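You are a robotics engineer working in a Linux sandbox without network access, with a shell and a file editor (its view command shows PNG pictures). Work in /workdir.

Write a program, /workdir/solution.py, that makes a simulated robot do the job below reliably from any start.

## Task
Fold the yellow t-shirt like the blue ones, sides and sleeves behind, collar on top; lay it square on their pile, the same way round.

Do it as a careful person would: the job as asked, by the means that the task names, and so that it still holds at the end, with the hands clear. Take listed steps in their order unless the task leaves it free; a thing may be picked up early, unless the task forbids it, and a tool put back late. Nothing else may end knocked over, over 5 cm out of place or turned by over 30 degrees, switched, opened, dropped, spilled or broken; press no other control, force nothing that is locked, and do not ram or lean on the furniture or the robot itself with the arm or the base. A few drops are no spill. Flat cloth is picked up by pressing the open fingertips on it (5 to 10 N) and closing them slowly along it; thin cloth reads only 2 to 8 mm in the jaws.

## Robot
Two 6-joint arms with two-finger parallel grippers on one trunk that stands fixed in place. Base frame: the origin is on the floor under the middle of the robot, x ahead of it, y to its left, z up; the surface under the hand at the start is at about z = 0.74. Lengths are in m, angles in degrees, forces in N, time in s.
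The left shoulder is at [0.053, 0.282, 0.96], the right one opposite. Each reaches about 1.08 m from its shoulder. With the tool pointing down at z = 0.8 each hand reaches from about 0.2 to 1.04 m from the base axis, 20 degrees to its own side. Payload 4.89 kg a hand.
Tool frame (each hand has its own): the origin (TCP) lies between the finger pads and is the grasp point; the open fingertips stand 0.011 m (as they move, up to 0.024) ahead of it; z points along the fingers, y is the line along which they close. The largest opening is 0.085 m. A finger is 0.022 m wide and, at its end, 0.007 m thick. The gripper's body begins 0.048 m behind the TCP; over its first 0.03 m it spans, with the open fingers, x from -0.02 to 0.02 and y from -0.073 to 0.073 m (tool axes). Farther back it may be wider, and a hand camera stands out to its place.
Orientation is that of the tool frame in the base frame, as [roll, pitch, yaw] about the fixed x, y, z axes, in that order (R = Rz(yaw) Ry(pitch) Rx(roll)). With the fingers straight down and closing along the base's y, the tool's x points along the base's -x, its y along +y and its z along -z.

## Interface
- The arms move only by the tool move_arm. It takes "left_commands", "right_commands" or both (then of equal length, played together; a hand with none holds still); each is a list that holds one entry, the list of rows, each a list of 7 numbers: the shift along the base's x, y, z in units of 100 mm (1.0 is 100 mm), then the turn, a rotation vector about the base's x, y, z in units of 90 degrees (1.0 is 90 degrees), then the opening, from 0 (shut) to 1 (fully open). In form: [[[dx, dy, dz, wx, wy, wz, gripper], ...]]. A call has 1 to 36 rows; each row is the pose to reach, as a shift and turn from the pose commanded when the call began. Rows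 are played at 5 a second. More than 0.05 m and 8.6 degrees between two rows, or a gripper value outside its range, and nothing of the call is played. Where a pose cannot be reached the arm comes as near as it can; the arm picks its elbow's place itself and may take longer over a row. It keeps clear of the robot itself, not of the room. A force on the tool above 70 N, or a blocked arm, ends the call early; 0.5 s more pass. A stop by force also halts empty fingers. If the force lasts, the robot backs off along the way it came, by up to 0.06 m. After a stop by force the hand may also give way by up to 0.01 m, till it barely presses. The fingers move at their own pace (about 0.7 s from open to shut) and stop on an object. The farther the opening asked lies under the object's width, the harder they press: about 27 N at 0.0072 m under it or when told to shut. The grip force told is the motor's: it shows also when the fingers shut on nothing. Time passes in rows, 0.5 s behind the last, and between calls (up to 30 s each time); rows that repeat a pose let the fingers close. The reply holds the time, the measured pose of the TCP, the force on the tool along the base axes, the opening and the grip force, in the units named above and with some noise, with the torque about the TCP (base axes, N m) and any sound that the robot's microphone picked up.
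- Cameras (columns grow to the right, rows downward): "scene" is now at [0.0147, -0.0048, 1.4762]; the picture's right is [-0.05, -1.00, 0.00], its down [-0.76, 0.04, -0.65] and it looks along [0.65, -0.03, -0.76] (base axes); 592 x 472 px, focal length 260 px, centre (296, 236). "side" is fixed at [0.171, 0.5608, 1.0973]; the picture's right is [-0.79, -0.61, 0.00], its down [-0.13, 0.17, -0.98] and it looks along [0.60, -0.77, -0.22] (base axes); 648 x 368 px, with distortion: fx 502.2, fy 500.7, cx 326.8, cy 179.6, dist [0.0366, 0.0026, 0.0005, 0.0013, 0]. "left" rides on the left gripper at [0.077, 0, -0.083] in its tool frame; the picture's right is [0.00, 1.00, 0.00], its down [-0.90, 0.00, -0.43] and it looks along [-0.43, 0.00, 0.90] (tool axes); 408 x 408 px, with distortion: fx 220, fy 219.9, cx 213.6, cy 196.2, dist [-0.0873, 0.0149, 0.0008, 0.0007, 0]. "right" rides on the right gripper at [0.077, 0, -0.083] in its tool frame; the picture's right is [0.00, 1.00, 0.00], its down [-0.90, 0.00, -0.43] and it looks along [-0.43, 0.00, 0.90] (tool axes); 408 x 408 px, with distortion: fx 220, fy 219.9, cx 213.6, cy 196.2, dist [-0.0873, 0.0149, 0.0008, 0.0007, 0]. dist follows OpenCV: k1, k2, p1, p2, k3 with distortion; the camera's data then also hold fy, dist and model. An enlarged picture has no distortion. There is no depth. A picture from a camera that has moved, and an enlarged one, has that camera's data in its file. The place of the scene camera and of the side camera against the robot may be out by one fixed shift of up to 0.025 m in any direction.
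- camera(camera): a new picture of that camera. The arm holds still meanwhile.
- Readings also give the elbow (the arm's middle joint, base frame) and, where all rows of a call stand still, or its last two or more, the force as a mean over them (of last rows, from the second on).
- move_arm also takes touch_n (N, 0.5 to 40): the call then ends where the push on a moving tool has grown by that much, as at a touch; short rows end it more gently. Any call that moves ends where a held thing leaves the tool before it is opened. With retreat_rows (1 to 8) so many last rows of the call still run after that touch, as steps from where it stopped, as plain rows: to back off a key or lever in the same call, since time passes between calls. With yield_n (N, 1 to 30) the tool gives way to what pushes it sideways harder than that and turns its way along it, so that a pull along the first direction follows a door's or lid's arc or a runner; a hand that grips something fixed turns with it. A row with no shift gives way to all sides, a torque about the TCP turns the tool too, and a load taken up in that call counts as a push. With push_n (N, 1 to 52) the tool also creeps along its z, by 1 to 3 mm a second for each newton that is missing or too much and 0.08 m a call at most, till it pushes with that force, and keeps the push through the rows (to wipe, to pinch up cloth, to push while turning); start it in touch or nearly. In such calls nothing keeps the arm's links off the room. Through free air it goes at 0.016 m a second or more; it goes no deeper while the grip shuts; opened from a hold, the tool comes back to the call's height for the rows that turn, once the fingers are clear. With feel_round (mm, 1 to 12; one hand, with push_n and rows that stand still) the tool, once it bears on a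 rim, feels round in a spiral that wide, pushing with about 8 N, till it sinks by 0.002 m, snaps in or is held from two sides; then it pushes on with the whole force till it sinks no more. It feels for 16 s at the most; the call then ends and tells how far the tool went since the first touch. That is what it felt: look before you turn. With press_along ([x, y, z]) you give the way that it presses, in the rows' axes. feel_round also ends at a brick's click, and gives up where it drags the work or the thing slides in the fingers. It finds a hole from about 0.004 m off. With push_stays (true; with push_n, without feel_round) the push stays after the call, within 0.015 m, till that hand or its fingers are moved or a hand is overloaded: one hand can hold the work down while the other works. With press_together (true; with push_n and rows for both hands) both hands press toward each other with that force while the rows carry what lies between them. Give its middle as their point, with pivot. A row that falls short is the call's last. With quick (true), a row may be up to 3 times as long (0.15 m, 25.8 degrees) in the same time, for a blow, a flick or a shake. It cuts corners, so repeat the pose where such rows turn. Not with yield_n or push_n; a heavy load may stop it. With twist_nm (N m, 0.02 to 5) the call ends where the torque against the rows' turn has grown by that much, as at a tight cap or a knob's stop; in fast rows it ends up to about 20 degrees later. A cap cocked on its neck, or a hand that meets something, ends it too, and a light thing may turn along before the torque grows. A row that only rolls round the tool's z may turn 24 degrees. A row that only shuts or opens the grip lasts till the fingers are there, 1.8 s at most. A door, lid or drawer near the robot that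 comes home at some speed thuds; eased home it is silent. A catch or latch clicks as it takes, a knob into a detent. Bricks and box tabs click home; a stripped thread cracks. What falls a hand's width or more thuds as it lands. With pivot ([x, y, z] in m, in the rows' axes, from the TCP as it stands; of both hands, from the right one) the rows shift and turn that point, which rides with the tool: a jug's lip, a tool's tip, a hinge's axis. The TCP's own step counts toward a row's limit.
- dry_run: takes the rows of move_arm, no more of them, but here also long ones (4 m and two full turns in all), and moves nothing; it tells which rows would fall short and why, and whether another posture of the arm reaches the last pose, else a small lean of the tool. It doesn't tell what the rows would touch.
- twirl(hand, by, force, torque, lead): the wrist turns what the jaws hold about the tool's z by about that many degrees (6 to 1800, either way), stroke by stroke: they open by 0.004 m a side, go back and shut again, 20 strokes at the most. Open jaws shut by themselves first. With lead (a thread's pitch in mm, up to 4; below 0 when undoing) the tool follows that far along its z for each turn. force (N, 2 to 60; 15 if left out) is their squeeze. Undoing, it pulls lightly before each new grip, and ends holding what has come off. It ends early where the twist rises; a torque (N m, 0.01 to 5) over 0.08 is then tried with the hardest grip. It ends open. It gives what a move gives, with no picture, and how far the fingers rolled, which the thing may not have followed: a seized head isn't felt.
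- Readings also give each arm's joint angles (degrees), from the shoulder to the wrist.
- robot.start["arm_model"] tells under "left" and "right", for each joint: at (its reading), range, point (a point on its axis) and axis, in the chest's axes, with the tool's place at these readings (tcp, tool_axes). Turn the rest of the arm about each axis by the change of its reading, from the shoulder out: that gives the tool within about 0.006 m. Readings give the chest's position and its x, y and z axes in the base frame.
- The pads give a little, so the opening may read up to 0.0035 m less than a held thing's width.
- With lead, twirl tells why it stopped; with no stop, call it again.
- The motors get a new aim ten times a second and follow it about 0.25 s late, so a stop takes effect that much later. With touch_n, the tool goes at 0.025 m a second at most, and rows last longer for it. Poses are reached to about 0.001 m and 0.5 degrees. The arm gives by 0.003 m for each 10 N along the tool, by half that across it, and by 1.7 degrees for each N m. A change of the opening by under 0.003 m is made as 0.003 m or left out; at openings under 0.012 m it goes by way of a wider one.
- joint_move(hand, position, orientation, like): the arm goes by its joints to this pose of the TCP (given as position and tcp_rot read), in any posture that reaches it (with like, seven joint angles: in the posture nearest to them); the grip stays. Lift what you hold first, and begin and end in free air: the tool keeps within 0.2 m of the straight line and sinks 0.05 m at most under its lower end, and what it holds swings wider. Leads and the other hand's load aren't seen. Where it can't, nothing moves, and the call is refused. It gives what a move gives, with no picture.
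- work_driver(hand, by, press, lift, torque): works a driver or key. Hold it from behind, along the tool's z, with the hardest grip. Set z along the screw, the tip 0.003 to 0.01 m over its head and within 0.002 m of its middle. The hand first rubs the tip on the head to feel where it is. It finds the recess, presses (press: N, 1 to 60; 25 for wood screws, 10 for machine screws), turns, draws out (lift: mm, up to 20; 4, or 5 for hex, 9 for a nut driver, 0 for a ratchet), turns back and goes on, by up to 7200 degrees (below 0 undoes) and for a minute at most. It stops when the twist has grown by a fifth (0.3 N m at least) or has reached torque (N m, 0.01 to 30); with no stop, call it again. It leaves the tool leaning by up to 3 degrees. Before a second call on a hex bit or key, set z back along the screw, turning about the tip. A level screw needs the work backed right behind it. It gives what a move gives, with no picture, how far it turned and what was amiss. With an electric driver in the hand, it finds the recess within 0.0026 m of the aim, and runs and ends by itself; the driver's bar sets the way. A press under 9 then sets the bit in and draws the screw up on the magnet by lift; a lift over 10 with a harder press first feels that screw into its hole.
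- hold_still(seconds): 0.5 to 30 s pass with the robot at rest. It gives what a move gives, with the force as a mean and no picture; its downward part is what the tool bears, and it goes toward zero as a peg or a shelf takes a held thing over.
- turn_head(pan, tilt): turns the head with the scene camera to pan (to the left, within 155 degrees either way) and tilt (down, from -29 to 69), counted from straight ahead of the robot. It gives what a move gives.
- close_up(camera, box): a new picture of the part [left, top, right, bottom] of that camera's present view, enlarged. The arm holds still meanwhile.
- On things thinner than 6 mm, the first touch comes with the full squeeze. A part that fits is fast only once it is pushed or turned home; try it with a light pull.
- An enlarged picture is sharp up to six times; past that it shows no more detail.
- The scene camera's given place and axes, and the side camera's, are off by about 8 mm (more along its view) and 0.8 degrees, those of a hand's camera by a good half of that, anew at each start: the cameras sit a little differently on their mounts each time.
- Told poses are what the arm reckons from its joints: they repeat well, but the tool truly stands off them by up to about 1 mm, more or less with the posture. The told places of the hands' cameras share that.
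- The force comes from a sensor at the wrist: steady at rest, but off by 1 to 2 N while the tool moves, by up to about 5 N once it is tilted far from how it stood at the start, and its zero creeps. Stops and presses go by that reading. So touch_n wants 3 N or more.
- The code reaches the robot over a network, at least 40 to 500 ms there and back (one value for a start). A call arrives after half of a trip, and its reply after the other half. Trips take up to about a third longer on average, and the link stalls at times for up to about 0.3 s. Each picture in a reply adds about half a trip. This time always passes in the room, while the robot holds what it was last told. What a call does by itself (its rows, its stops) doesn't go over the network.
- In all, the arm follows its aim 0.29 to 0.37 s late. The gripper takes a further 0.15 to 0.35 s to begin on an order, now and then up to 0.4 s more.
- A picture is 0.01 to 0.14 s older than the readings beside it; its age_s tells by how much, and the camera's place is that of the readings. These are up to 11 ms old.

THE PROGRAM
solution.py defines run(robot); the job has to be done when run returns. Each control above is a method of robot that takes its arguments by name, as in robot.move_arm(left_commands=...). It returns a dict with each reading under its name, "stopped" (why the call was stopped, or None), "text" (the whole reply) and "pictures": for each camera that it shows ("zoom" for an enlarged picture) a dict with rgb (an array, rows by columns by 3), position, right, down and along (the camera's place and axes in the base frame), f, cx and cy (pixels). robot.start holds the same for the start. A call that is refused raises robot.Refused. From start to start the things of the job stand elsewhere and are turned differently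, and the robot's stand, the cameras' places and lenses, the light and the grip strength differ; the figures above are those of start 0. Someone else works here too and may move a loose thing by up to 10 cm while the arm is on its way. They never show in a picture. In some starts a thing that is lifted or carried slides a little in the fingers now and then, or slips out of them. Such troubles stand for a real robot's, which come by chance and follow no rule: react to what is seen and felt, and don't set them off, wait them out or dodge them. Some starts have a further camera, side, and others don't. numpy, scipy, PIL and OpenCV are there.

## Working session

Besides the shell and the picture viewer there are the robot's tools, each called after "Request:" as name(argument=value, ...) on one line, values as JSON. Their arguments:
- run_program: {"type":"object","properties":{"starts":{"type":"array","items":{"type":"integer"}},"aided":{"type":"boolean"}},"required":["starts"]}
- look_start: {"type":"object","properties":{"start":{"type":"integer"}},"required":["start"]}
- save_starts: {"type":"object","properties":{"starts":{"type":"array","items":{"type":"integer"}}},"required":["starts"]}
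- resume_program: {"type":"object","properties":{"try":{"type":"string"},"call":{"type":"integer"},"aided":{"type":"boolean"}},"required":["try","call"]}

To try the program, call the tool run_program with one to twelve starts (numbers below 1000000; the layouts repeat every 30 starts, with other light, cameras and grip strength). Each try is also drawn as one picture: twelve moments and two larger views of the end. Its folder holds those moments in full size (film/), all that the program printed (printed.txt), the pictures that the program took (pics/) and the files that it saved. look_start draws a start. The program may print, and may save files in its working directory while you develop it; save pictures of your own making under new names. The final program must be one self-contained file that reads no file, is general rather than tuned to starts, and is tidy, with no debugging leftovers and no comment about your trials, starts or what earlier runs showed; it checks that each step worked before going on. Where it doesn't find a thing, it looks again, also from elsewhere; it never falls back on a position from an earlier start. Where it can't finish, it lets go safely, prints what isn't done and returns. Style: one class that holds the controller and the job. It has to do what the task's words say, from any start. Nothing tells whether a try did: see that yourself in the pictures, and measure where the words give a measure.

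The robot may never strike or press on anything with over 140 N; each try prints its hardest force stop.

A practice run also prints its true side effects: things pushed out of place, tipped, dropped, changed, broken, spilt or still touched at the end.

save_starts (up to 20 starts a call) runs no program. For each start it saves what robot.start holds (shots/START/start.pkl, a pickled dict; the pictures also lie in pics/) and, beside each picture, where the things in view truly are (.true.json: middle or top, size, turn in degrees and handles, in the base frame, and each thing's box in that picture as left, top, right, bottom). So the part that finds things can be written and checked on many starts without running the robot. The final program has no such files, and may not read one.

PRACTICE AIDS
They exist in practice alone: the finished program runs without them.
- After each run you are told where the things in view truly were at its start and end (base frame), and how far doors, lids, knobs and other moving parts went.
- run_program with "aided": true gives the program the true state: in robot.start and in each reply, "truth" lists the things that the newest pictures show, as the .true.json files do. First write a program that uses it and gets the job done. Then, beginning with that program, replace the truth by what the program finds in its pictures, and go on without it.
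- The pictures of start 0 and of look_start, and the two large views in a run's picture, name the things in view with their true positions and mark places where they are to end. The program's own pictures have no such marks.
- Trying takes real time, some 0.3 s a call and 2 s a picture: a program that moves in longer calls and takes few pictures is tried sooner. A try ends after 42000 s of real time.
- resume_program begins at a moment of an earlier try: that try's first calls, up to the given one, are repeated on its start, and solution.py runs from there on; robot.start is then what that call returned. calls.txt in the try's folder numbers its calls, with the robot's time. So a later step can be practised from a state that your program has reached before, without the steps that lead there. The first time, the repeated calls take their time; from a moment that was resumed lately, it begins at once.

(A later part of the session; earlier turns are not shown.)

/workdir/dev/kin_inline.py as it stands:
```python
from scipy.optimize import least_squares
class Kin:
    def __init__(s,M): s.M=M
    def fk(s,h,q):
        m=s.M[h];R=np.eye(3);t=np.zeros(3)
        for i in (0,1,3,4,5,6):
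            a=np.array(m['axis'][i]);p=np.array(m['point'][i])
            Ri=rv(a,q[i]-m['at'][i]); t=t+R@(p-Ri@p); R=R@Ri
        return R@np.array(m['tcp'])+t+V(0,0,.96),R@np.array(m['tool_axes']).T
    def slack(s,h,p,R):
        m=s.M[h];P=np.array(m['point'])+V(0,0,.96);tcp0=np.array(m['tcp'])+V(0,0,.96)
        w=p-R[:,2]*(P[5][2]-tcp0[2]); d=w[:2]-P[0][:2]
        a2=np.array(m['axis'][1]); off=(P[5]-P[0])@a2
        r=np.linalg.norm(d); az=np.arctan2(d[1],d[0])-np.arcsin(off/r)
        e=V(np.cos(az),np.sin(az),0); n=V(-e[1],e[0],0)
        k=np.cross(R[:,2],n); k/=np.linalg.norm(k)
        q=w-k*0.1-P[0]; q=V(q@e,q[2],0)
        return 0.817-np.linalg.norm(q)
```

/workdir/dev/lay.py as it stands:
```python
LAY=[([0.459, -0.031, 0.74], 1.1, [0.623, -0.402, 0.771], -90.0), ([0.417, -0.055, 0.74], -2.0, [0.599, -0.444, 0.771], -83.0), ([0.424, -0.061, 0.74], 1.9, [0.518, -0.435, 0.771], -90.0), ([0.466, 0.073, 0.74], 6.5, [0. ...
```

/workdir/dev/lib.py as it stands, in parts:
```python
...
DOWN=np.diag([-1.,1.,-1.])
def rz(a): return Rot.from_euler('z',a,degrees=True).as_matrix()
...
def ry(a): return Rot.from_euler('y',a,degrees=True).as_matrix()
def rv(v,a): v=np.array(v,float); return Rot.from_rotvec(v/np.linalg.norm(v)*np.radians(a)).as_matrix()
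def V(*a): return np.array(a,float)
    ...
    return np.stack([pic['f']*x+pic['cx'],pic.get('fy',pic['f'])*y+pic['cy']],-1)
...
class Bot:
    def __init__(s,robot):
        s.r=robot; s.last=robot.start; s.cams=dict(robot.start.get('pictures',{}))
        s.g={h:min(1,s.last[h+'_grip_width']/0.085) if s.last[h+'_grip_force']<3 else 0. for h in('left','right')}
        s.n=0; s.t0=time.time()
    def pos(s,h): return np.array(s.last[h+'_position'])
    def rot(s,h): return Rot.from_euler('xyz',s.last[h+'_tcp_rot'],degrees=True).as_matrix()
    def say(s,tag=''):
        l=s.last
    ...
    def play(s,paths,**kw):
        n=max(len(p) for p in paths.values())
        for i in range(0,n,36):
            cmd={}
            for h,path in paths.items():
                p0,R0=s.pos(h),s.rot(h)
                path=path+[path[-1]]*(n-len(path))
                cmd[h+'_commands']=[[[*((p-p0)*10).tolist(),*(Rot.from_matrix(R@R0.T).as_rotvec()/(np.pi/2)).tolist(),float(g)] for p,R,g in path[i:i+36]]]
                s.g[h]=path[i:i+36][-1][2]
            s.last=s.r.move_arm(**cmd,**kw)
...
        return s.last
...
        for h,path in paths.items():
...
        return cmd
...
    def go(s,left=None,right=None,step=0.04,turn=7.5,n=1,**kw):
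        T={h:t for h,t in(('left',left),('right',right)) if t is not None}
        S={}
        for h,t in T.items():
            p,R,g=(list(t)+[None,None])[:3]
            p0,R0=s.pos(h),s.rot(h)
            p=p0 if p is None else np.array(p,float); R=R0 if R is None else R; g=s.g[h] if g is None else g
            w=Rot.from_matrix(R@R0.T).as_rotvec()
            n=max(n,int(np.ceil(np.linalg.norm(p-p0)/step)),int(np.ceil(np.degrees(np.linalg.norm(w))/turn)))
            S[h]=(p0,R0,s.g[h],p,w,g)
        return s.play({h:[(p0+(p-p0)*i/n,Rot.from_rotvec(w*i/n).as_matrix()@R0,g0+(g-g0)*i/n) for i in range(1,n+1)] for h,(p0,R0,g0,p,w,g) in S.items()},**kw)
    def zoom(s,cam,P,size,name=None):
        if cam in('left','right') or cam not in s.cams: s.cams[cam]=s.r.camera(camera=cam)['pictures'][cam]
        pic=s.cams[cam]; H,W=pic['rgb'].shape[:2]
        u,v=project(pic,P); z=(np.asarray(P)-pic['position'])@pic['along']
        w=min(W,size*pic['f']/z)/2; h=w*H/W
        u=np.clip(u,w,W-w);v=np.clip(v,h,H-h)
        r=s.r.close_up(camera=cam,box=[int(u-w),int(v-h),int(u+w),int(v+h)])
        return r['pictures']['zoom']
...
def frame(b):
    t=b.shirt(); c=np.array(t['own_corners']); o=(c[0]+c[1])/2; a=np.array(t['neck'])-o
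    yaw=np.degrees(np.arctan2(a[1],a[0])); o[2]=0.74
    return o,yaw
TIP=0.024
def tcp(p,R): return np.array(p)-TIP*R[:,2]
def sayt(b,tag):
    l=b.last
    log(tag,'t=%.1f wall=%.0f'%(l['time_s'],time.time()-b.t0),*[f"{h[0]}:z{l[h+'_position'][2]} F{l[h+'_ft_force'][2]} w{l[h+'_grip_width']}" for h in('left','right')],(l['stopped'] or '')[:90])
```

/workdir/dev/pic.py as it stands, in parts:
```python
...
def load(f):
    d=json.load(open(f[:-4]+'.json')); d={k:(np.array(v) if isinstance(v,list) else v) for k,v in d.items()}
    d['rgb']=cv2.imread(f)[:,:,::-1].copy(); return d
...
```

View /workdir/dev/m.png

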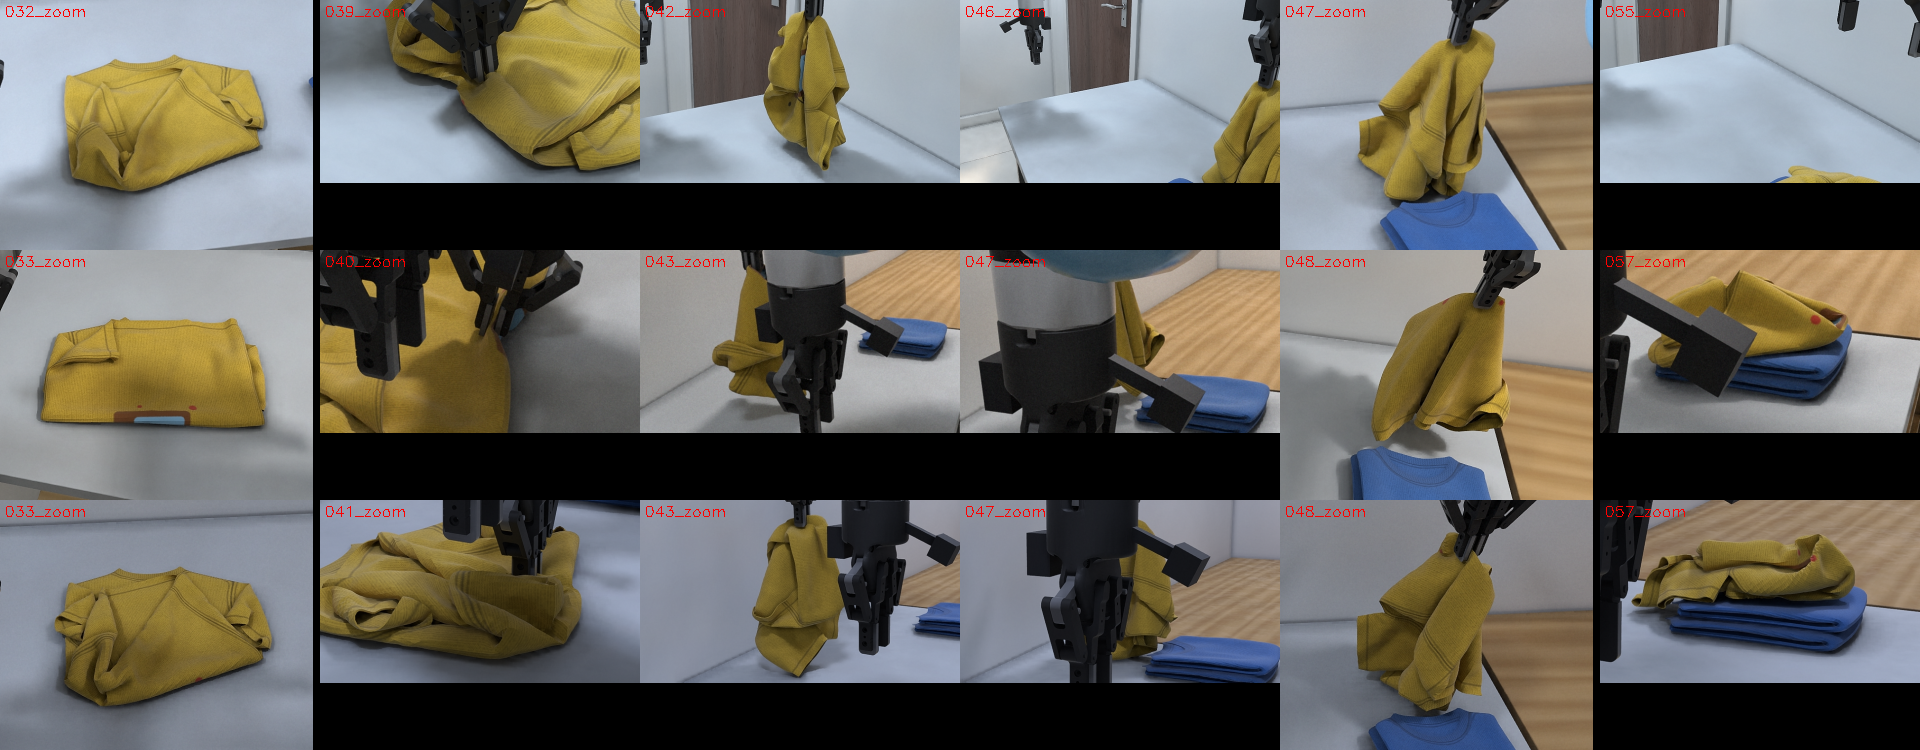

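```bash
cd /workdir; python3 - <<'E'
s=open('dev/lib.py').read()
s=s.replace('''    def go(s,''','''    def rows(s,paths):
        n=max(len(p) for p in paths.values()); cmd={}
        for h,path in paths.items():
            p0,R0=s.pos(h),s.rot(h); path=path+[path[-1]]*(n-len(path))
            cmd[h+'_commands']=[[[*((p-p0)*10).tolist(),*(Rot.from_matrix(R@R0.T).as_rotvec()/(np.pi/2)).tolist(),float(g)] for p,R,g in path]]
        return cmd
    def dry(s,paths):
        r=s.r.dry_run(**s.rows(paths)); return r['text']
    def go(s,''')
s=s.replace("            if s.last['stopped']: break\n","            short=[k+str(v) for k,v in s.last.items() if 'reach' in k]\n            if short: log('SHORT',short); print('SHORT',s.last['time_s'],short[0][-90:])\n            if s.last['stopped'] or short: break\n")
s=s.replace("    print(tag,'t=%.1f wall","    log(tag,'t=%.1f wall")
s=s.replace("class Bot:","def log(*a):\n    with open('log.txt','a') as f: print(*a,file=f)\nclass Bot:")
open('dev/lib.py','w').write(s)
E
cat > dev/prim.py <<'E'
UP=V(0,0,1); HS=(('left',1),('right',-1))
def edge_pose(E,n,inset,w,lean,cam):
    x=np.cross(UP,n); x=x if x@cam>0 else -x
    R=np.column_stack([x,np.cross(-UP,x),-UP])
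    return E+n*(w/2-inset),rv(np.cross(UP,n),lean)@R
def scoop(b,G,w,z=0.003,force=7):
    g=w/0.085
    b.go(**{h:(tcp(p+UP*0.06,R),R,g) for h,(p,R,n) in G.items()},step=0.048,turn=8.4); sayt(b,'above')
    b.go(**{h:(tcp(p+UP*z,R),R) for h,(p,R,n) in G.items()},n=3)
    for i in range(4):
        b.go(**{h:(None,) for h in G},n=3,push_n=force); sayt(b,'push')
        if min(b.last[h+'_ft_force'][2] for h in G)>2: break
    ws=list(np.arange(w-0.006,0.011,-0.006))+[0,0]
    b.play({h:[(b.pos(h)-n*(w-max(x,0.004))/2,R,x/0.085) for x in ws] for h,(p,R,n) in G.items()},push_n=force); sayt(b,'closed')
def turned(R0,n,ax,th,phi): return rv(ax,th)@rv(np.cross(n,UP),-phi)@R0
def arc(P0,R0,n,A,m,N,tilt,hk,zend,extra=0.004,drag=0):
    ax=np.cross(m,UP); r=(P0-A)@m; out=[]
    for i in range(1,N+1):
        t=i/N; th=np.pi*t
        R=turned(R0,n,ax,180*t,180*t-tilt*max(0,(t-0.3)/0.7))
        out.append((tcp(P0+m*(r*(np.cos(th)-1)+extra*t+drag*min(1,t/0.35))+UP*(hk*r*np.sin(th)+zend*t),R),R,0))
    return out
def tip(b,h): return b.pos(h)+TIP*b.rot(h)[:,2]
def free_path(p,R,g=0.3): return [(p,R,g),(p,R,g)]+[(p-R[:,2]*d*0.6+UP*d*0.7,R,g) for d in (0.015,0.04,0.07)]
def let_go(b,hs,g=0.3):
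    b.play({h:free_path(b.pos(h),b.rot(h),g) for h in hs}); sayt(b,'free')
def side_plan(K,o,yaw,sd,cuff=0.55):
    F=rz(yaw); W=lambda u,v,z=0:o+F@V(u,sd*v,z)
    m=F@V(0,sd,0); A=W(0,0.096)
    far,near=('right','left') if sd<0 else ('left','right')
    G={near:(*edge_pose(W(0.027,0.1665),m,0.025,0.04,3,V(-1,0,0)),m),far:(*edge_pose(W(0.247+cuff*0.093,0.203+cuff*0.052),m,0.025,0.04,3,V(-1,0,0)),m)}
    for drag in np.arange(0,0.13,0.01):
        P={h:arc(p-n*0.018+UP*0.002,R0,n,A,m,14,35,0.8,0.012,drag=drag) for h,(p,R0,n) in G.items()}
        P={h:[(tcp(G[h][0]+UP*z,G[h][1]),G[h][1],0) for z in(0.06,0)]+q+free_path(*q[-1][:2]) for h,q in P.items()}
        if min(K.slack(h,p,R) for h in P for p,R,_ in P[h][-7:])>0.012: break
    return G,A,m,drag,P
def half_plan(K,o,yaw,splay=0,tilt=30):
    F=rz(yaw); u,v=F[:,0],F[:,1]
    G={h:(*edge_pose(o+v*s*0.066,-u,0.025,0.04,4,v*s),-u) for h,s in HS}
    for drag in np.arange(0,0.3,0.01):
        A=o+u*(0.212-drag)
        P={h:half_path(p+u*0.018+UP*0.002,R,u,A,drag,tilt) for h,(p,R,n) in G.items()}
        P={h:[(tcp(G[h][0]+UP*z,G[h][1]),G[h][1],0) for z in(0.06,0)]+q+free_path(*q[-1][:2]) for h,q in P.items()}
        if min(K.slack(h,p,R) for h in P for p,R,_ in P[h])>0.015: break
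    return G,A,drag,P
def half_path(P0,R,u,A,drag,tilt):
    k=int(np.ceil(drag/0.03))
    return [(tcp(P0-u*drag*i/k+UP*0.015*min(i,2)/2,R),R,0) for i in range(1,k+1)]+arc(P0-u*drag,R,-u,A,-u,18,tilt,0.7,0.022)
def carry_grips(E,a,beta,inset,w,lean,half=0.095):
    v=np.cross(UP,a); G={}
    for (h,s),be in zip(HS,beta):
        n=np.cos(np.radians(be))*a+s*np.sin(np.radians(be))*v
        off={0:0.025,30:0.015,45:0.008,60:0.003,90:0}[be]; back={0:0,30:0.003,45:0.008,60:0.015,90:0.025}[be]
        G[h]=(*edge_pose(E+v*s*(half-off)-a*back,n,inset,w,lean,v*s-a*0.5),n)
    return G
def carry_path(K,T,G,E,a,N0,pu,tilt=(40,35),L=0.225,over=0.02):
    """T: tips now; E, a: middle of the fold and its outward direction; N0, pu: middle of the pile's near top edge and its axis"""
    v=np.cross(UP,a); ax=np.cross(a,UP); turn=np.degrees(np.arctan2(np.cross(a,pu)[2],a@pu))
    back=np.mean([(E-T[h])@a for h in T]); l=L-back
    M0=np.mean([T[h] for h in T],0); side={h:(T[h]-E)@v for h in T}; fore={h:(T[h]-M0)@a for h in T}
    M0=M0-v*((M0-E)@v)
    top=N0[2]+l+0.025; M1=M0-a*l*0.7; M1[2]=top
    S=N0+pu*(0.229+over); S[2]=top
    keys=[(M0+(M1-M0)*V(t**1.5,t**1.5,t),90*t,0) for t in np.linspace(0,1,13)[1:]]
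    n=int(np.ceil(np.linalg.norm(S-M1)/0.03))+2
    keys+=[(M1+(S-M1)*(1-np.cos(np.pi*t))/2*0.5+(S-M1)*t*0.5,90,t) for t in np.linspace(0,1,n+1)[1:]]
    k1=len(keys)
    S2=S-UP*0.05-pu*0.005; end=N0+pu*back+UP*0.012
    keys+=[(S+(S2-S)*t,90,1) for t in(0.5,1)]
    keys+=[(S2+(end-S2)*V(t,t,t**1.15),90+90*t,1) for t in np.linspace(0,1,15)[1:]]
    P={}
    for (h,s),tl in zip(HS,tilt):
        p,R0,nn=G[h]
        for gam in range(0,70,5):
            path=[]
            for M,th,t in keys:
                Z=rz(turn*t); late=max(0,th-90)/90
                phi=th-(gam*t*(1-late)+tl*late)
                R=Z@turned(R0,nn,ax,th,phi)
                path.append((tcp(M+Z@(v*side[h]+rv(ax,th)@a*fore[h]),R),R,0))
            sl=min(K.slack(h,p,R) for p,R,_ in path)
            if sl>0.01: break
        P[h]=path; log(h,'gam',gam,'slack %.3f'%sl)
    return P,12,k1
E
cat > dev/e5.py <<'E'
import re
def brief(t):
    return ' | '.join(l for l in t.split('\n') if not re.match(r'(time_s|(left|right)_|chest|head|.*joints allow)',l))[:260]
def run(robot):
    b=Bot(robot); K=Kin(robot.start['arm_model'])
    b.go(left=(V(0.55,0.27,0.92),DOWN),right=(V(0.55,-0.27,0.92),DOWN),step=0.048)
    for s,(o,yaw,pc,pyaw) in enumerate(LAY):
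        o=V(*o)
        for sd in(-1,1):
            G,A,m,drag,P=side_plan(K,o,yaw,sd); log(s,'side',sd,'drag %.2f'%drag,brief(b.dry(P)))
        G,A,drag,P=half_plan(K,o,yaw); log(s,'half drag %.2f'%drag,brief(b.dry({h:q[:36] for h,q in P.items()})))
        pu=rz(pyaw+90)[:,0]; N0=V(*pc)-pu*0.1145; N0[2]=0.782
        for beta in((45,45),(45,0),(60,30)):
            E=V(0.72,o[1]*0.5-0.03,0.74); a=V(1,0,0); G=carry_grips(E,a,beta,0.03,0.055,8)
            P,k0,k1=carry_path(K,{h:p-n*0.025+UP*0.004 for h,(p,R,n) in G.items()},G,E,a,N0,pu)
            P={h:[(tcp(G[h][0]+UP*z,G[h][1]),G[h][1],0) for z in(0.06,0)]+q[1::2]+[q[-1]]+free_path(*q[-1][:2])[2:] for h,q in P.items()}
            log(s,'carry',beta,len(P['left']),brief(b.dry(P)))
E
python3 - <<'E'
import json,numpy as np
L=[]
for s in range(30):
    t=json.load(open(f'/workdir/shots/{s}/pics/000_scene.true.json'))['things']
    y=[x for x in t if 'yellow' in x['name']][0];c=np.array(y['own_corners']);o=(c[0]+c[1])/2;a=np.array(y['neck'])-o
    p=max([x for x in t if 'blue' in x['name']],key=lambda x:x['centre'][2])
    L.append(([round(float(o[0]),3),round(float(o[1]),3),0.74],round(float(np.degrees(np.arctan2(a[1],a[0]))),1),p['centre'],p['yaw']))
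open('/workdir/dev/lay.py','w').write('LAY='+repr(L)+'\n')
E
cat dev/lib.py dev/kin_inline.py dev/prim.py dev/lay.py dev/e5.py > solution.py; python3 -c "import solution"
```

```text
(no output)
```

Request:
run_program(starts=[0])

```text
start 0: the program ran to its end; ended at 23 s after 181 calls; force stops 0; side effects: none; picture: runs/009_start0/film.png
truly, at the start (base frame, m): yellow t-shirt middle [0.69, -0.027, 0.742], its own corners (two of the hem, then the upper outer ends) [[0.462, -0.197, 0.742], [0.456, 0.135, 0.742], [0.8, 0.227, 0.743], [0.809, -0.277, 0.743]], the middle of its top edge [0.893, -0.023, 0.742], 100% lying open; folded blue t-shirt middle [0.623, -0.402, 0.771], turned -90.0 degrees; folded blue t-shirt middle [0.633, -0.399, 0.75], turned -93.0 degrees
truly, at the end (base frame, m): yellow t-shirt middle [0.69, -0.027, 0.742], its own corners (two of the hem, then the upper outer ends) [[0.462, -0.197, 0.742], [0.456, 0.135, 0.742], [0.8, 0.227, 0.743], [0.809, -0.277, 0.743]], the middle of its top edge [0.893, -0.023, 0.742], 100% lying open; folded blue t-shirt middle [0.623, -0.402, 0.771], turned -90.0 degrees; folded blue t-shirt middle [0.633, -0.399, 0.75], turned -93.0 degrees
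```

```bash
cd /workdir; d=$(ls -d runs/* | tail -1); ls $d; f=$(find $d -name log.txt); wc $f; head -24 $f | cut -c1-250
```

```text
calls.txt
film
film.png
log.txt
pics
printed.txt
solution.py
  360  3993 18364 runs/009_start0/log.txt
0 side -1 drag 0.00 every row is in reach
0 side 1 drag 0.06 every row is in reach
0 half drag 0.13 every row is in reach
left gam 15 slack 0.016
right gam 0 slack 0.084
0 carry (45, 45) 28 every row is in reach
left gam 15 slack 0.016
right gam 0 slack 0.114
0 carry (45, 0) 28 every row is in reach
left gam 5 slack 0.017
right gam 0 slack 0.097
0 carry (60, 30) 28 every row is in reach
1 side -1 drag 0.00 every row is in reach
1 side 1 drag 0.05 every row is in reach
1 half drag 0.12 every row is in reach
left gam 10 slack 0.022
right gam 0 slack 0.067
1 carry (45, 45) 28 right hand would fall short: row 23, 24, 25, 26, 27, 28 (row 23: joint 6 at its end (1 is at the shoulder); short by 0.043 m and 11.0 degrees; another posture of the arm reaches the last pose)
left gam 10 slack 0.022
right gam 0 slack 0.128
1 carry (45, 0) 28 every row is in reach
left gam 0 slack 0.028
right gam 0 slack 0.089
1 carry (60, 30) 28 every row is in reach
```

```bash
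cd /workdir; f=runs/009_start0/log.txt; grep -v "in reach" $f | grep -v gam | sed -E 's/ would fall short: row [0-9, ]+//g; s/\(1 is at the shoulder\)//; s/; short by.*//' | cut -c1-120 | awk '{k=$0; sub(/^[0-9]+ /,"",k); gsub(/row [0-9]+/,"",k); gsub(/ [0-9]+ (left|right)/," &",k); gsub(/[0-9]+ (right|left)/,"",k); r=$0; match(r,/row [0-9]+/); a[k]=a[k]" "$1"("substr(r,RSTART+4,RLENGTH-4)")"} END{for(k in a) print k, a[k]}'; grep side $f | awk '{printf "%s:%s ",$1,$5}'; echo;  grep half $f | awk '{printf "%s:%s ",$1,$4}'; echo; grep "left gam" $f | awk '{printf "%s ",$3}'
```

```text
side 1 drag 0. hand(: joint 3 at its end   13(21)
carry (45, 0)   hand(: the arm would meet the robot's body  2(24) 9(24) 16(25) 17(24) 28(25) 29(23)
carry (45, 0)   hand(: joint 3 at its end   19(17)
carry (45, 45)   hand(: joint 6 at its end   1(23) 2(22) 4(23) 8(23) 9(23) 10(21) 13(23) 14(27) 17(21) 20(22) 21(21) 22(23) 23(22) 24(24) 25(25) 26(23) 28(23) 29(23)
side -1 drag 0. hand(: joint 3 at its end   5(21) 6(20)
carry (60, 30)   hand(: joint 6 at its end   2(27) 4(27) 9(28) 10(24) 17(23) 20(28) 21(24) 23(24) 28(25)
carry (45, 45)   hand(: joint 3 at its end   19(17)
0:0.00 0:0.06 1:0.00 1:0.05 2:0.00 2:0.05 3:0.12 3:0.00 4:0.00 4:0.12 5:0.12 5:0.00 6:0.12 6:0.00 7:0.12 7:0.00 8:0.00 8:0.04 9:0.00 9:0.00 10:0.00 10:0.09 11:0.12 11:0.00 12:0.00 12:0.00 13:0.00 13:0.12 14:0.00 14:0.00 15:0.00 15:0.00 16:0.03 16:0.04 17:0.00 17:0.00 18:0.07 18:0.00 19:0.00 19:0.02 20:0.00 20:0.12 21:0.00 21:0.08 22:0.00 22:0.01 23:0.00 23:0.12 24:0.00 24:0.06 25:0.00 25:0.03 26:0.01 26:0.00 27:0.12 27:0.00 28:0.00 28:0.11 29:0.00 29:0.00 
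0:0.13 1:0.12 2:0.11 3:0.20 4:0.18 5:0.19 6:0.22 7:0.17 8:0.11 9:0.08 10:0.10 11:0.17 12:0.09 13:0.18 14:0.09 15:0.08 16:0.13 17:0.09 18:0.14 19:0.06 20:0.18 21:0.15 22:0.09 23:0.18 24:0.14 25:0.13 26:0.10 27:0.18 28:0.18 29:0.08 
15 15 5 10 10 0 0 0 0 0 0 0 30 30 15 0 0 0 0 0 0 35 35 25 15 15 5 0 0 0 5 5 0 0 0 0 25 25 15 20 20 10 0 0 0 15 15 5 0 0 0 0 0 0 0 0 0 65 65 35 15 15 0 0 0 0 0 0 0 10 10 0 15 15 5 25 25 15 0 0 0 10 10 5 15 15 5 0 0 0 
```

```bash
cd /workdir; python3 - <<'E'
s=open('dev/prim.py').read()
a=s.index('def arc(');b=s.index('def tip(')
s=s[:a]+'''def arc(P0,R0,n,A,m,N,tilt,hk,zend,extra=0.004,drag=0,pitch=0):
    ax=np.cross(m,UP); r=(P0-A)@m; out=[]
    for i in range(1,N+1):
        t=i/N; th=np.pi*t; late=max(0,(t-0.3)/0.7)
        R=ry(-pitch*late)@turned(R0,n,ax,180*t,180*t-tilt*late)
        out.append((tcp(P0+m*(r*(np.cos(th)-1)+extra*t+drag*min(1,t/0.35))+UP*(hk*r*np.sin(th)+zend*t),R),R,0))
    return out
'''+s[b:]
a=s.index('def free_path');b=s.index('def half_plan')
s=s[:a]+'''def free_path(p,R,g=0.3,ease=0.3):
    w=np.cross(R[:,2],-UP); out=[(p,R,g),(p,R,g)]; T=p+TIP*R[:,2]
    for d,k in((0.012,0),(0.035,0.5),(0.065,1)):
        Q=Rot.from_rotvec(w*k*ease).as_matrix()@R
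        out.append((tcp(T-R[:,2]*min(d,0.02)*0.6+UP*d*0.8,Q),Q,g))
    return out
def let_go(b,hs,g=0.3):
    b.play({h:free_path(b.pos(h),b.rot(h),g) for h in hs}); sayt(b,'free')
def ok(b,P):
    P={h:q[:2]+q[2:-1][::1 if len(q)<=36 else 2]+q[-1:] for h,q in P.items()}
    t=b.dry(P)
    if 'every row is in reach' not in t: log('dry',t[-200:])
    return 'every row is in reach' in t
def side_plan(b,K,o,yaw,sd,cuff,tilt):
    F=rz(yaw); W=lambda u,v,z=0:o+F@V(u,sd*v,z)
    m=F@V(0,sd,0); A=W(0,0.096)
    far,near=('right','left') if sd<0 else ('left','right')
    G={near:(*edge_pose(W(0.027,0.1665),m,0.025,0.04,3,V(-1,0,0)),m),far:(*edge_pose(W(0.247+cuff*0.093,0.203+cuff*0.052),m,0.025,0.04,3,V(-1,0,0)),m)}
    C=sorted(((d,p) for d in np.arange(0,0.13,0.01) for p in(0,8,16)),key=lambda c:c[0]/0.01+c[1]/8)
    for drag,pitch in C:
        P={h:arc(p-n*0.018+UP*0.002,R0,n,A,m,14,tilt,0.8,0.012,drag=drag,pitch=pitch) for h,(p,R0,n) in G.items()}
        P={h:[(tcp(G[h][0]+UP*z,G[h][1]),G[h][1],0) for z in(0.06,0)]+q+free_path(*q[-1][:2]) for h,q in P.items()}
        if min(K.slack(h,p,R) for h in P for p,R,_ in P[h][-7:])>0.008 and ok(b,P): break
    log('side',sd,'drag',drag,'pitch',pitch)
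    return G,A,m,drag,pitch
'''+s[b:]
s=s.replace("def half_plan(K,","def half_plan(b,K,").replace("for p,R,_ in P[h])>0.015: break\n    return G,A,drag,P","for p,R,_ in P[h])>0.012 and ok(b,P): break\n    log('half drag',drag)\n    return G,A,drag,P")
s=s.replace("range(0,70,5)","range(0,80,5)").replace("(gam*t*(1-late)+tl*late)","(max(gam*t*(1-late**2),0)*(1-late)+tl*late)").replace("max(gam*t*(1-late**2),0)*(1-late)","gam*t*(1-late)")
open('dev/prim.py','w').write(s)
E
cat > dev/e6.py <<'E'
def park(b,y):
    b.go(left=(V(0.55,y+0.3,0.92),DOWN),right=(V(0.55,y-0.3,0.92),DOWN),step=0.048,turn=8.4)
def snap(b,name,cam,P,size):
    try:
        z=b.zoom(cam,P,size); cv2.imwrite(f'v_{name}_{cam}.png',z['rgb'][:,:,::-1])
        import json; json.dump({k:(v.tolist() if hasattr(v,'tolist') else v) for k,v in z.items() if k!='rgb'},open(f'v_{name}_{cam}.json','w'))
    except Exception as e: log('snap',name,e)
def both(b,name,P,size): snap(b,name,'scene',P,size); snap(b,name,'side',P,size)
def truth(b):
    r=b.r.camera(camera='scene'); T=r['truth']; T=T if isinstance(T,list) else T['things']
    y=[x for x in T if 'yellow' in x['name']][0]; log(y); b.last['truth']=T
    return y,T
def side_fold(b,K,o,yaw,sd,cuff,tilt):
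    G,A,m,drag,pitch=side_plan(b,K,o,yaw,sd,cuff,tilt)
    scoop(b,G,0.04)
    P={h:arc(tip(b,h),R,n,A,m,14,tilt,0.8,0.012 if sd<0 else 0.015,drag=drag,pitch=pitch) for h,(p,R,n) in G.items()}
    b.play({h:q+[q[-1]]+free_path(*q[-1][:2]) for h,q in P.items()}); sayt(b,'over')
def packet(b,guess):
    t,T=truth(b); cs=np.array(t['corners']); cs[:,2]=0.74; neck=np.array(t['neck']); neck[2]=0.74
    o=np.argsort(-cs@guess); E=cs[o[:2]].mean(0); e=cs[o[0]]-cs[o[1]]; a=np.cross(e,UP); a/=np.linalg.norm(a); a*=np.sign(a@guess)
    log('packet L %.3f W %.3f'%((E-neck)@a,np.linalg.norm(e)),a)
    return E,a,T
def run(robot):
    b=Bot(robot); K=Kin(robot.start['arm_model']); o,yaw=frame(b)
    s=int(np.argmin([np.linalg.norm(V(*l[0])-o) for l in LAY])); var=VAR[s]; log(var); print(var)
    tilt,cuff,turn,beta=var
    side_fold(b,K,o,yaw,-1,cuff,tilt)
    park(b,o[1]); snap(b,'1','scene',o+V(0.22,0,0),0.65)
    t,_=truth(b); cs=np.array(t['own_corners']); c0=cs[np.argmax(cs[:2,1])]
    a=np.array(t['neck'])-c0; yaw=np.degrees(np.arctan2(a[1],a[0])+np.arctan2(0.1665,0.4345)); o=c0-rz(yaw)@V(0,0.1665,0);o[2]=0.74
    side_fold(b,K,o,yaw,1,cuff,tilt)
    park(b,o[1]); both(b,'2',o+V(0.22,0,0),0.65); truth(b)
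    o,yaw=frame(b); u=rz(yaw)[:,0]
    G,A,drag,_=half_plan(b,K,o,yaw)
    scoop(b,G,0.04,z=0.006)
    P={h:half_path(tip(b,h),G[h][1],u,A,drag,30) for h in G}
    b.play({h:q+[q[-1]]+free_path(*q[-1][:2]) for h,q in P.items()}); sayt(b,'halved')
    park(b,o[1]); both(b,'3',A+u*0.11,0.42)
    E,a,T=packet(b,-u); C=E-a*0.11; v=np.cross(UP,a); kind,force=turn; h='right'
    if kind in'uv':
        R=np.column_stack([v,a,-UP]) if kind=='u' else np.column_stack([a,-v,-UP])
        if kind=='u': R=np.column_stack([-v,-a,-UP])
        P0=C+a*(0.02 if kind=='u' else 0); piv=C; drift=0*a
    else:
        R=np.column_stack([a,-v,-UP]); P0=E-a*0.022; piv=C-a*0.02
    if np.linalg.det(R)<0: R[:,1]*=-1
    b.go(right=(P0+UP*0.07,R,1),step=0.048,turn=8.4); b.go(right=(P0+UP*0.03,),n=2)
    for i in range(4):
        b.go(right=(None,),n=4,push_n=force); sayt(b,'press')
        if b.last['right_ft_force'][2]>force*0.5: break
    p=b.pos(h); path=[(piv+rz(180*i/22)@(p-piv),rz(180*i/22)@R,1) for i in range(1,23)]
    b.play({h:path[:11]},push_n=force); log(b.last['right_ft_force'],b.last['right_moment']); both(b,'4',C,0.42)
    z=b.pos(h)[2]; b.play({h:[(V(p[0],p[1],z),R,g) for p,R,g in path[11:]]},push_n=force); sayt(b,'turned')
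    b.go(right=(b.pos(h)+UP*0.08,),n=3)
    b.go(right=(V(0.6,C[1]-0.25,0.9),rz(90)@DOWN),step=0.048,turn=8.4); both(b,'5',C,0.42)
    E,a,T=packet(b,-a)
    pile=max([x for x in T+list(robot.start['truth']) if 'blue' in x['name']],key=lambda x:x['centre'][2]+0.001*(x in T))
    pu=rz(pile['yaw']+90)[:,0]; N0=np.array(pile['centre'])-pu*0.1145; N0[2]=0.782
    G=carry_grips(E,a,beta,0.03,0.055,8)
    for tl in(35,25,15,5):
        P,k0,k1=carry_path(K,{h:p-n*0.025+UP*0.004 for h,(p,R,n) in G.items()},G,E,a,N0,pu,(40,tl))
        if ok(b,{h:[(tcp(G[h][0]+UP*z,G[h][1]),G[h][1],0) for z in(0.06,0)]+q+free_path(*q[-1][:2]) for h,q in P.items()}): break
    log('tl',tl)
    scoop(b,G,0.055,z=0.014); both(b,'6',E,0.35)
    P,k0,k1=carry_path(K,{h:tip(b,h) for h in G},G,E,a,N0,pu,(40,tl))
    b.play({h:q[:k0] for h,q in P.items()}); sayt(b,'lifted'); both(b,'7',(tip(b,'left')+tip(b,'right'))/2-UP*0.1,0.5)
    b.play({h:q[k0:k1+7] for h,q in P.items()}); sayt(b,'landing'); both(b,'8',N0+pu*0.15+UP*0.05,0.5)
    b.play({h:q[k1+7:] for h,q in P.items()}); sayt(b,'laid'); both(b,'9',N0+pu*0.11,0.42)
    let_go(b,G,0.4)
    b.go(left=(V(0.55,N0[1]+0.45,0.95),DOWN),right=(N0+pu*0.2+UP*0.25,DOWN,1),step=0.048,turn=8.4)
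    both(b,'A',N0+pu*0.11,0.42); snap(b,'A','right',N0+pu*0.11,0.42); truth(b)
VAR={0:(35,.55,('u',5),(45,30)),1:(35,.75,('v',5),(45,0)),2:(20,.55,('u',10),(60,30)),3:(20,.75,('t',5),(0,0)),
     8:(35,.55,('t',8),(45,30)),9:(20,.75,('u',3),(45,30)),11:(10,.75,('v',10),(0,0)),12:(35,.75,('t',3),(30,30)),
     14:(35,.9,('u',5),(0,0)),15:(20,.9,('v',3),(45,30)),22:(35,.55,('u',15),(60,30)),29:(10,.55,('t',5),(45,30))}
E
cat dev/lib.py dev/kin_inline.py dev/prim.py dev/lay.py dev/e6.py > solution.py
cat > dev/fake.py <<'E'
"""kinematic stand-in that only checks row limits and code paths"""
import sys,pickle,json,os,numpy as np;sys.path.insert(0,'/workdir')
from scipy.spatial.transform import Rotation as Rot
class Fake:
    class Refused(Exception): pass
    def __init__(s,n):
        s.start=pickle.load(open(f'/workdir/shots/{n}/start.pkl','rb'))
        s.start['truth']=json.load(open(f'/workdir/shots/{n}/pics/000_scene.true.json'))['things']
        s.st={k:v for k,v in s.start.items() if k!='pictures'}; s.rows=0; s.calls=0
    def move_arm(s,**kw):
        s.st=dict(s.st); s.calls+=1
        for h in('left','right'):
            if h+'_commands' in kw:
                r=np.array(kw[h+'_commands'][0]); assert len(r)<=36; n=len(r)
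                q=np.vstack([np.zeros(7),r]); d=np.linalg.norm(np.diff(q[:,:3],axis=0),axis=1).max()*0.1
                R=Rot.from_rotvec(q[:,3:6]*np.pi/2); a=np.degrees((R[1:]*R[:-1].inv()).magnitude()).max()
                if d>0.05 or a>8.6:
                    import traceback; print('LIMIT',h,round(d,3),round(a,1),traceback.extract_stack()[-3][1:3])
                s.st[h+'_position']=(np.array(s.st[h+'_position'])+r[-1,:3]*0.1).tolist()
                s.st[h+'_tcp_rot']=(R[-1]*Rot.from_euler('xyz',s.st[h+'_tcp_rot'],degrees=True)).as_euler('xyz',degrees=True).tolist()
                s.st[h+'_ft_force']=[0,0,kw.get('push_n',0)]; s.st[h+'_grip_width']=max(0.003,r[-1,6]*0.085)
        s.rows+=n; s.st['time_s']+=n*0.2+1
        return s.st
    def dry_run(s,**kw):
        for v in kw.values(): assert len(v[0])<=36
        return {'text':'every row is in reach'}
    def camera(s,camera): return {**s.st,'pictures':{camera:s.start['pictures'][camera]}}
    def close_up(s,camera,box): return {**s.st,'pictures':{'zoom':s.start['pictures'][camera]}}
if __name__=='__main__':
    import solution; os.makedirs('/tmp/f',exist_ok=True); os.chdir('/tmp/f')
    for n in sys.argv[1:]:
        f=Fake(int(n)); solution.run(f); print(n,f.rows,f.calls,f.st['time_s'])
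E
rm -f /tmp/f/log.txt; python3 dev/fake.py 0 1 2 3 8 9 11 12 14 15 22 29; grep -E "side|half d" /tmp/f/log.txt | paste - - - | cut -c1-150
```

```text
(35, 0.55, ('u', 5), (45, 30))
0 302 34 94.4
(35, 0.75, ('v', 5), (45, 0))
1 300 34 94.0
(20, 0.55, ('u', 10), (60, 30))
2 298 34 93.60000000000001
(20, 0.75, ('t', 5), (0, 0))
3 304 34 94.8
(35, 0.55, ('t', 8), (45, 30))
8 302 34 94.4
(20, 0.75, ('u', 3), (45, 30))
9 302 34 94.39999999999999
(10, 0.75, ('v', 10), (0, 0))
11 305 34 95.0
(35, 0.75, ('t', 3), (30, 30))
12 305 34 95.0
(35, 0.9, ('u', 5), (0, 0))
14 300 34 94.00000000000001
(20, 0.9, ('v', 3), (45, 30))
15 303 34 94.60000000000001
(35, 0.55, ('u', 15), (60, 30))
22 298 34 93.60000000000001
(10, 0.55, ('t', 5), (45, 30))
29 299 34 93.80000000000003
side -1 drag 0.0 pitch 0	side 1 drag 0.0 pitch 8	half drag 0.1
side -1 drag 0.0 pitch 0	side 1 drag 0.0 pitch 8	half drag 0.09
side -1 drag 0.0 pitch 0	side 1 drag 0.0 pitch 0	half drag 0.08
side -1 drag 0.0 pitch 16	side 1 drag 0.0 pitch 0	half drag 0.17
side -1 drag 0.0 pitch 0	side 1 drag 0.0 pitch 0	half drag 0.08
side -1 drag 0.0 pitch 0	side 1 drag 0.0 pitch 0	half drag 0.05
side -1 drag 0.0 pitch 0	side 1 drag 0.0 pitch 0	half drag 0.13
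side -1 drag 0.0 pitch 0	side 1 drag 0.0 pitch 0	half drag 0.06
side -1 drag 0.0 pitch 8	side 1 drag 0.0 pitch 8	half drag 0.06
side -1 drag 0.0 pitch 0	side 1 drag 0.0 pitch 0	half drag 0.05
side -1 drag 0.0 pitch 0	side 1 drag 0.0 pitch 0	half drag 0.06
side -1 drag 0.0 pitch 0	side 1 drag 0.0 pitch 0	half drag 0.05
```

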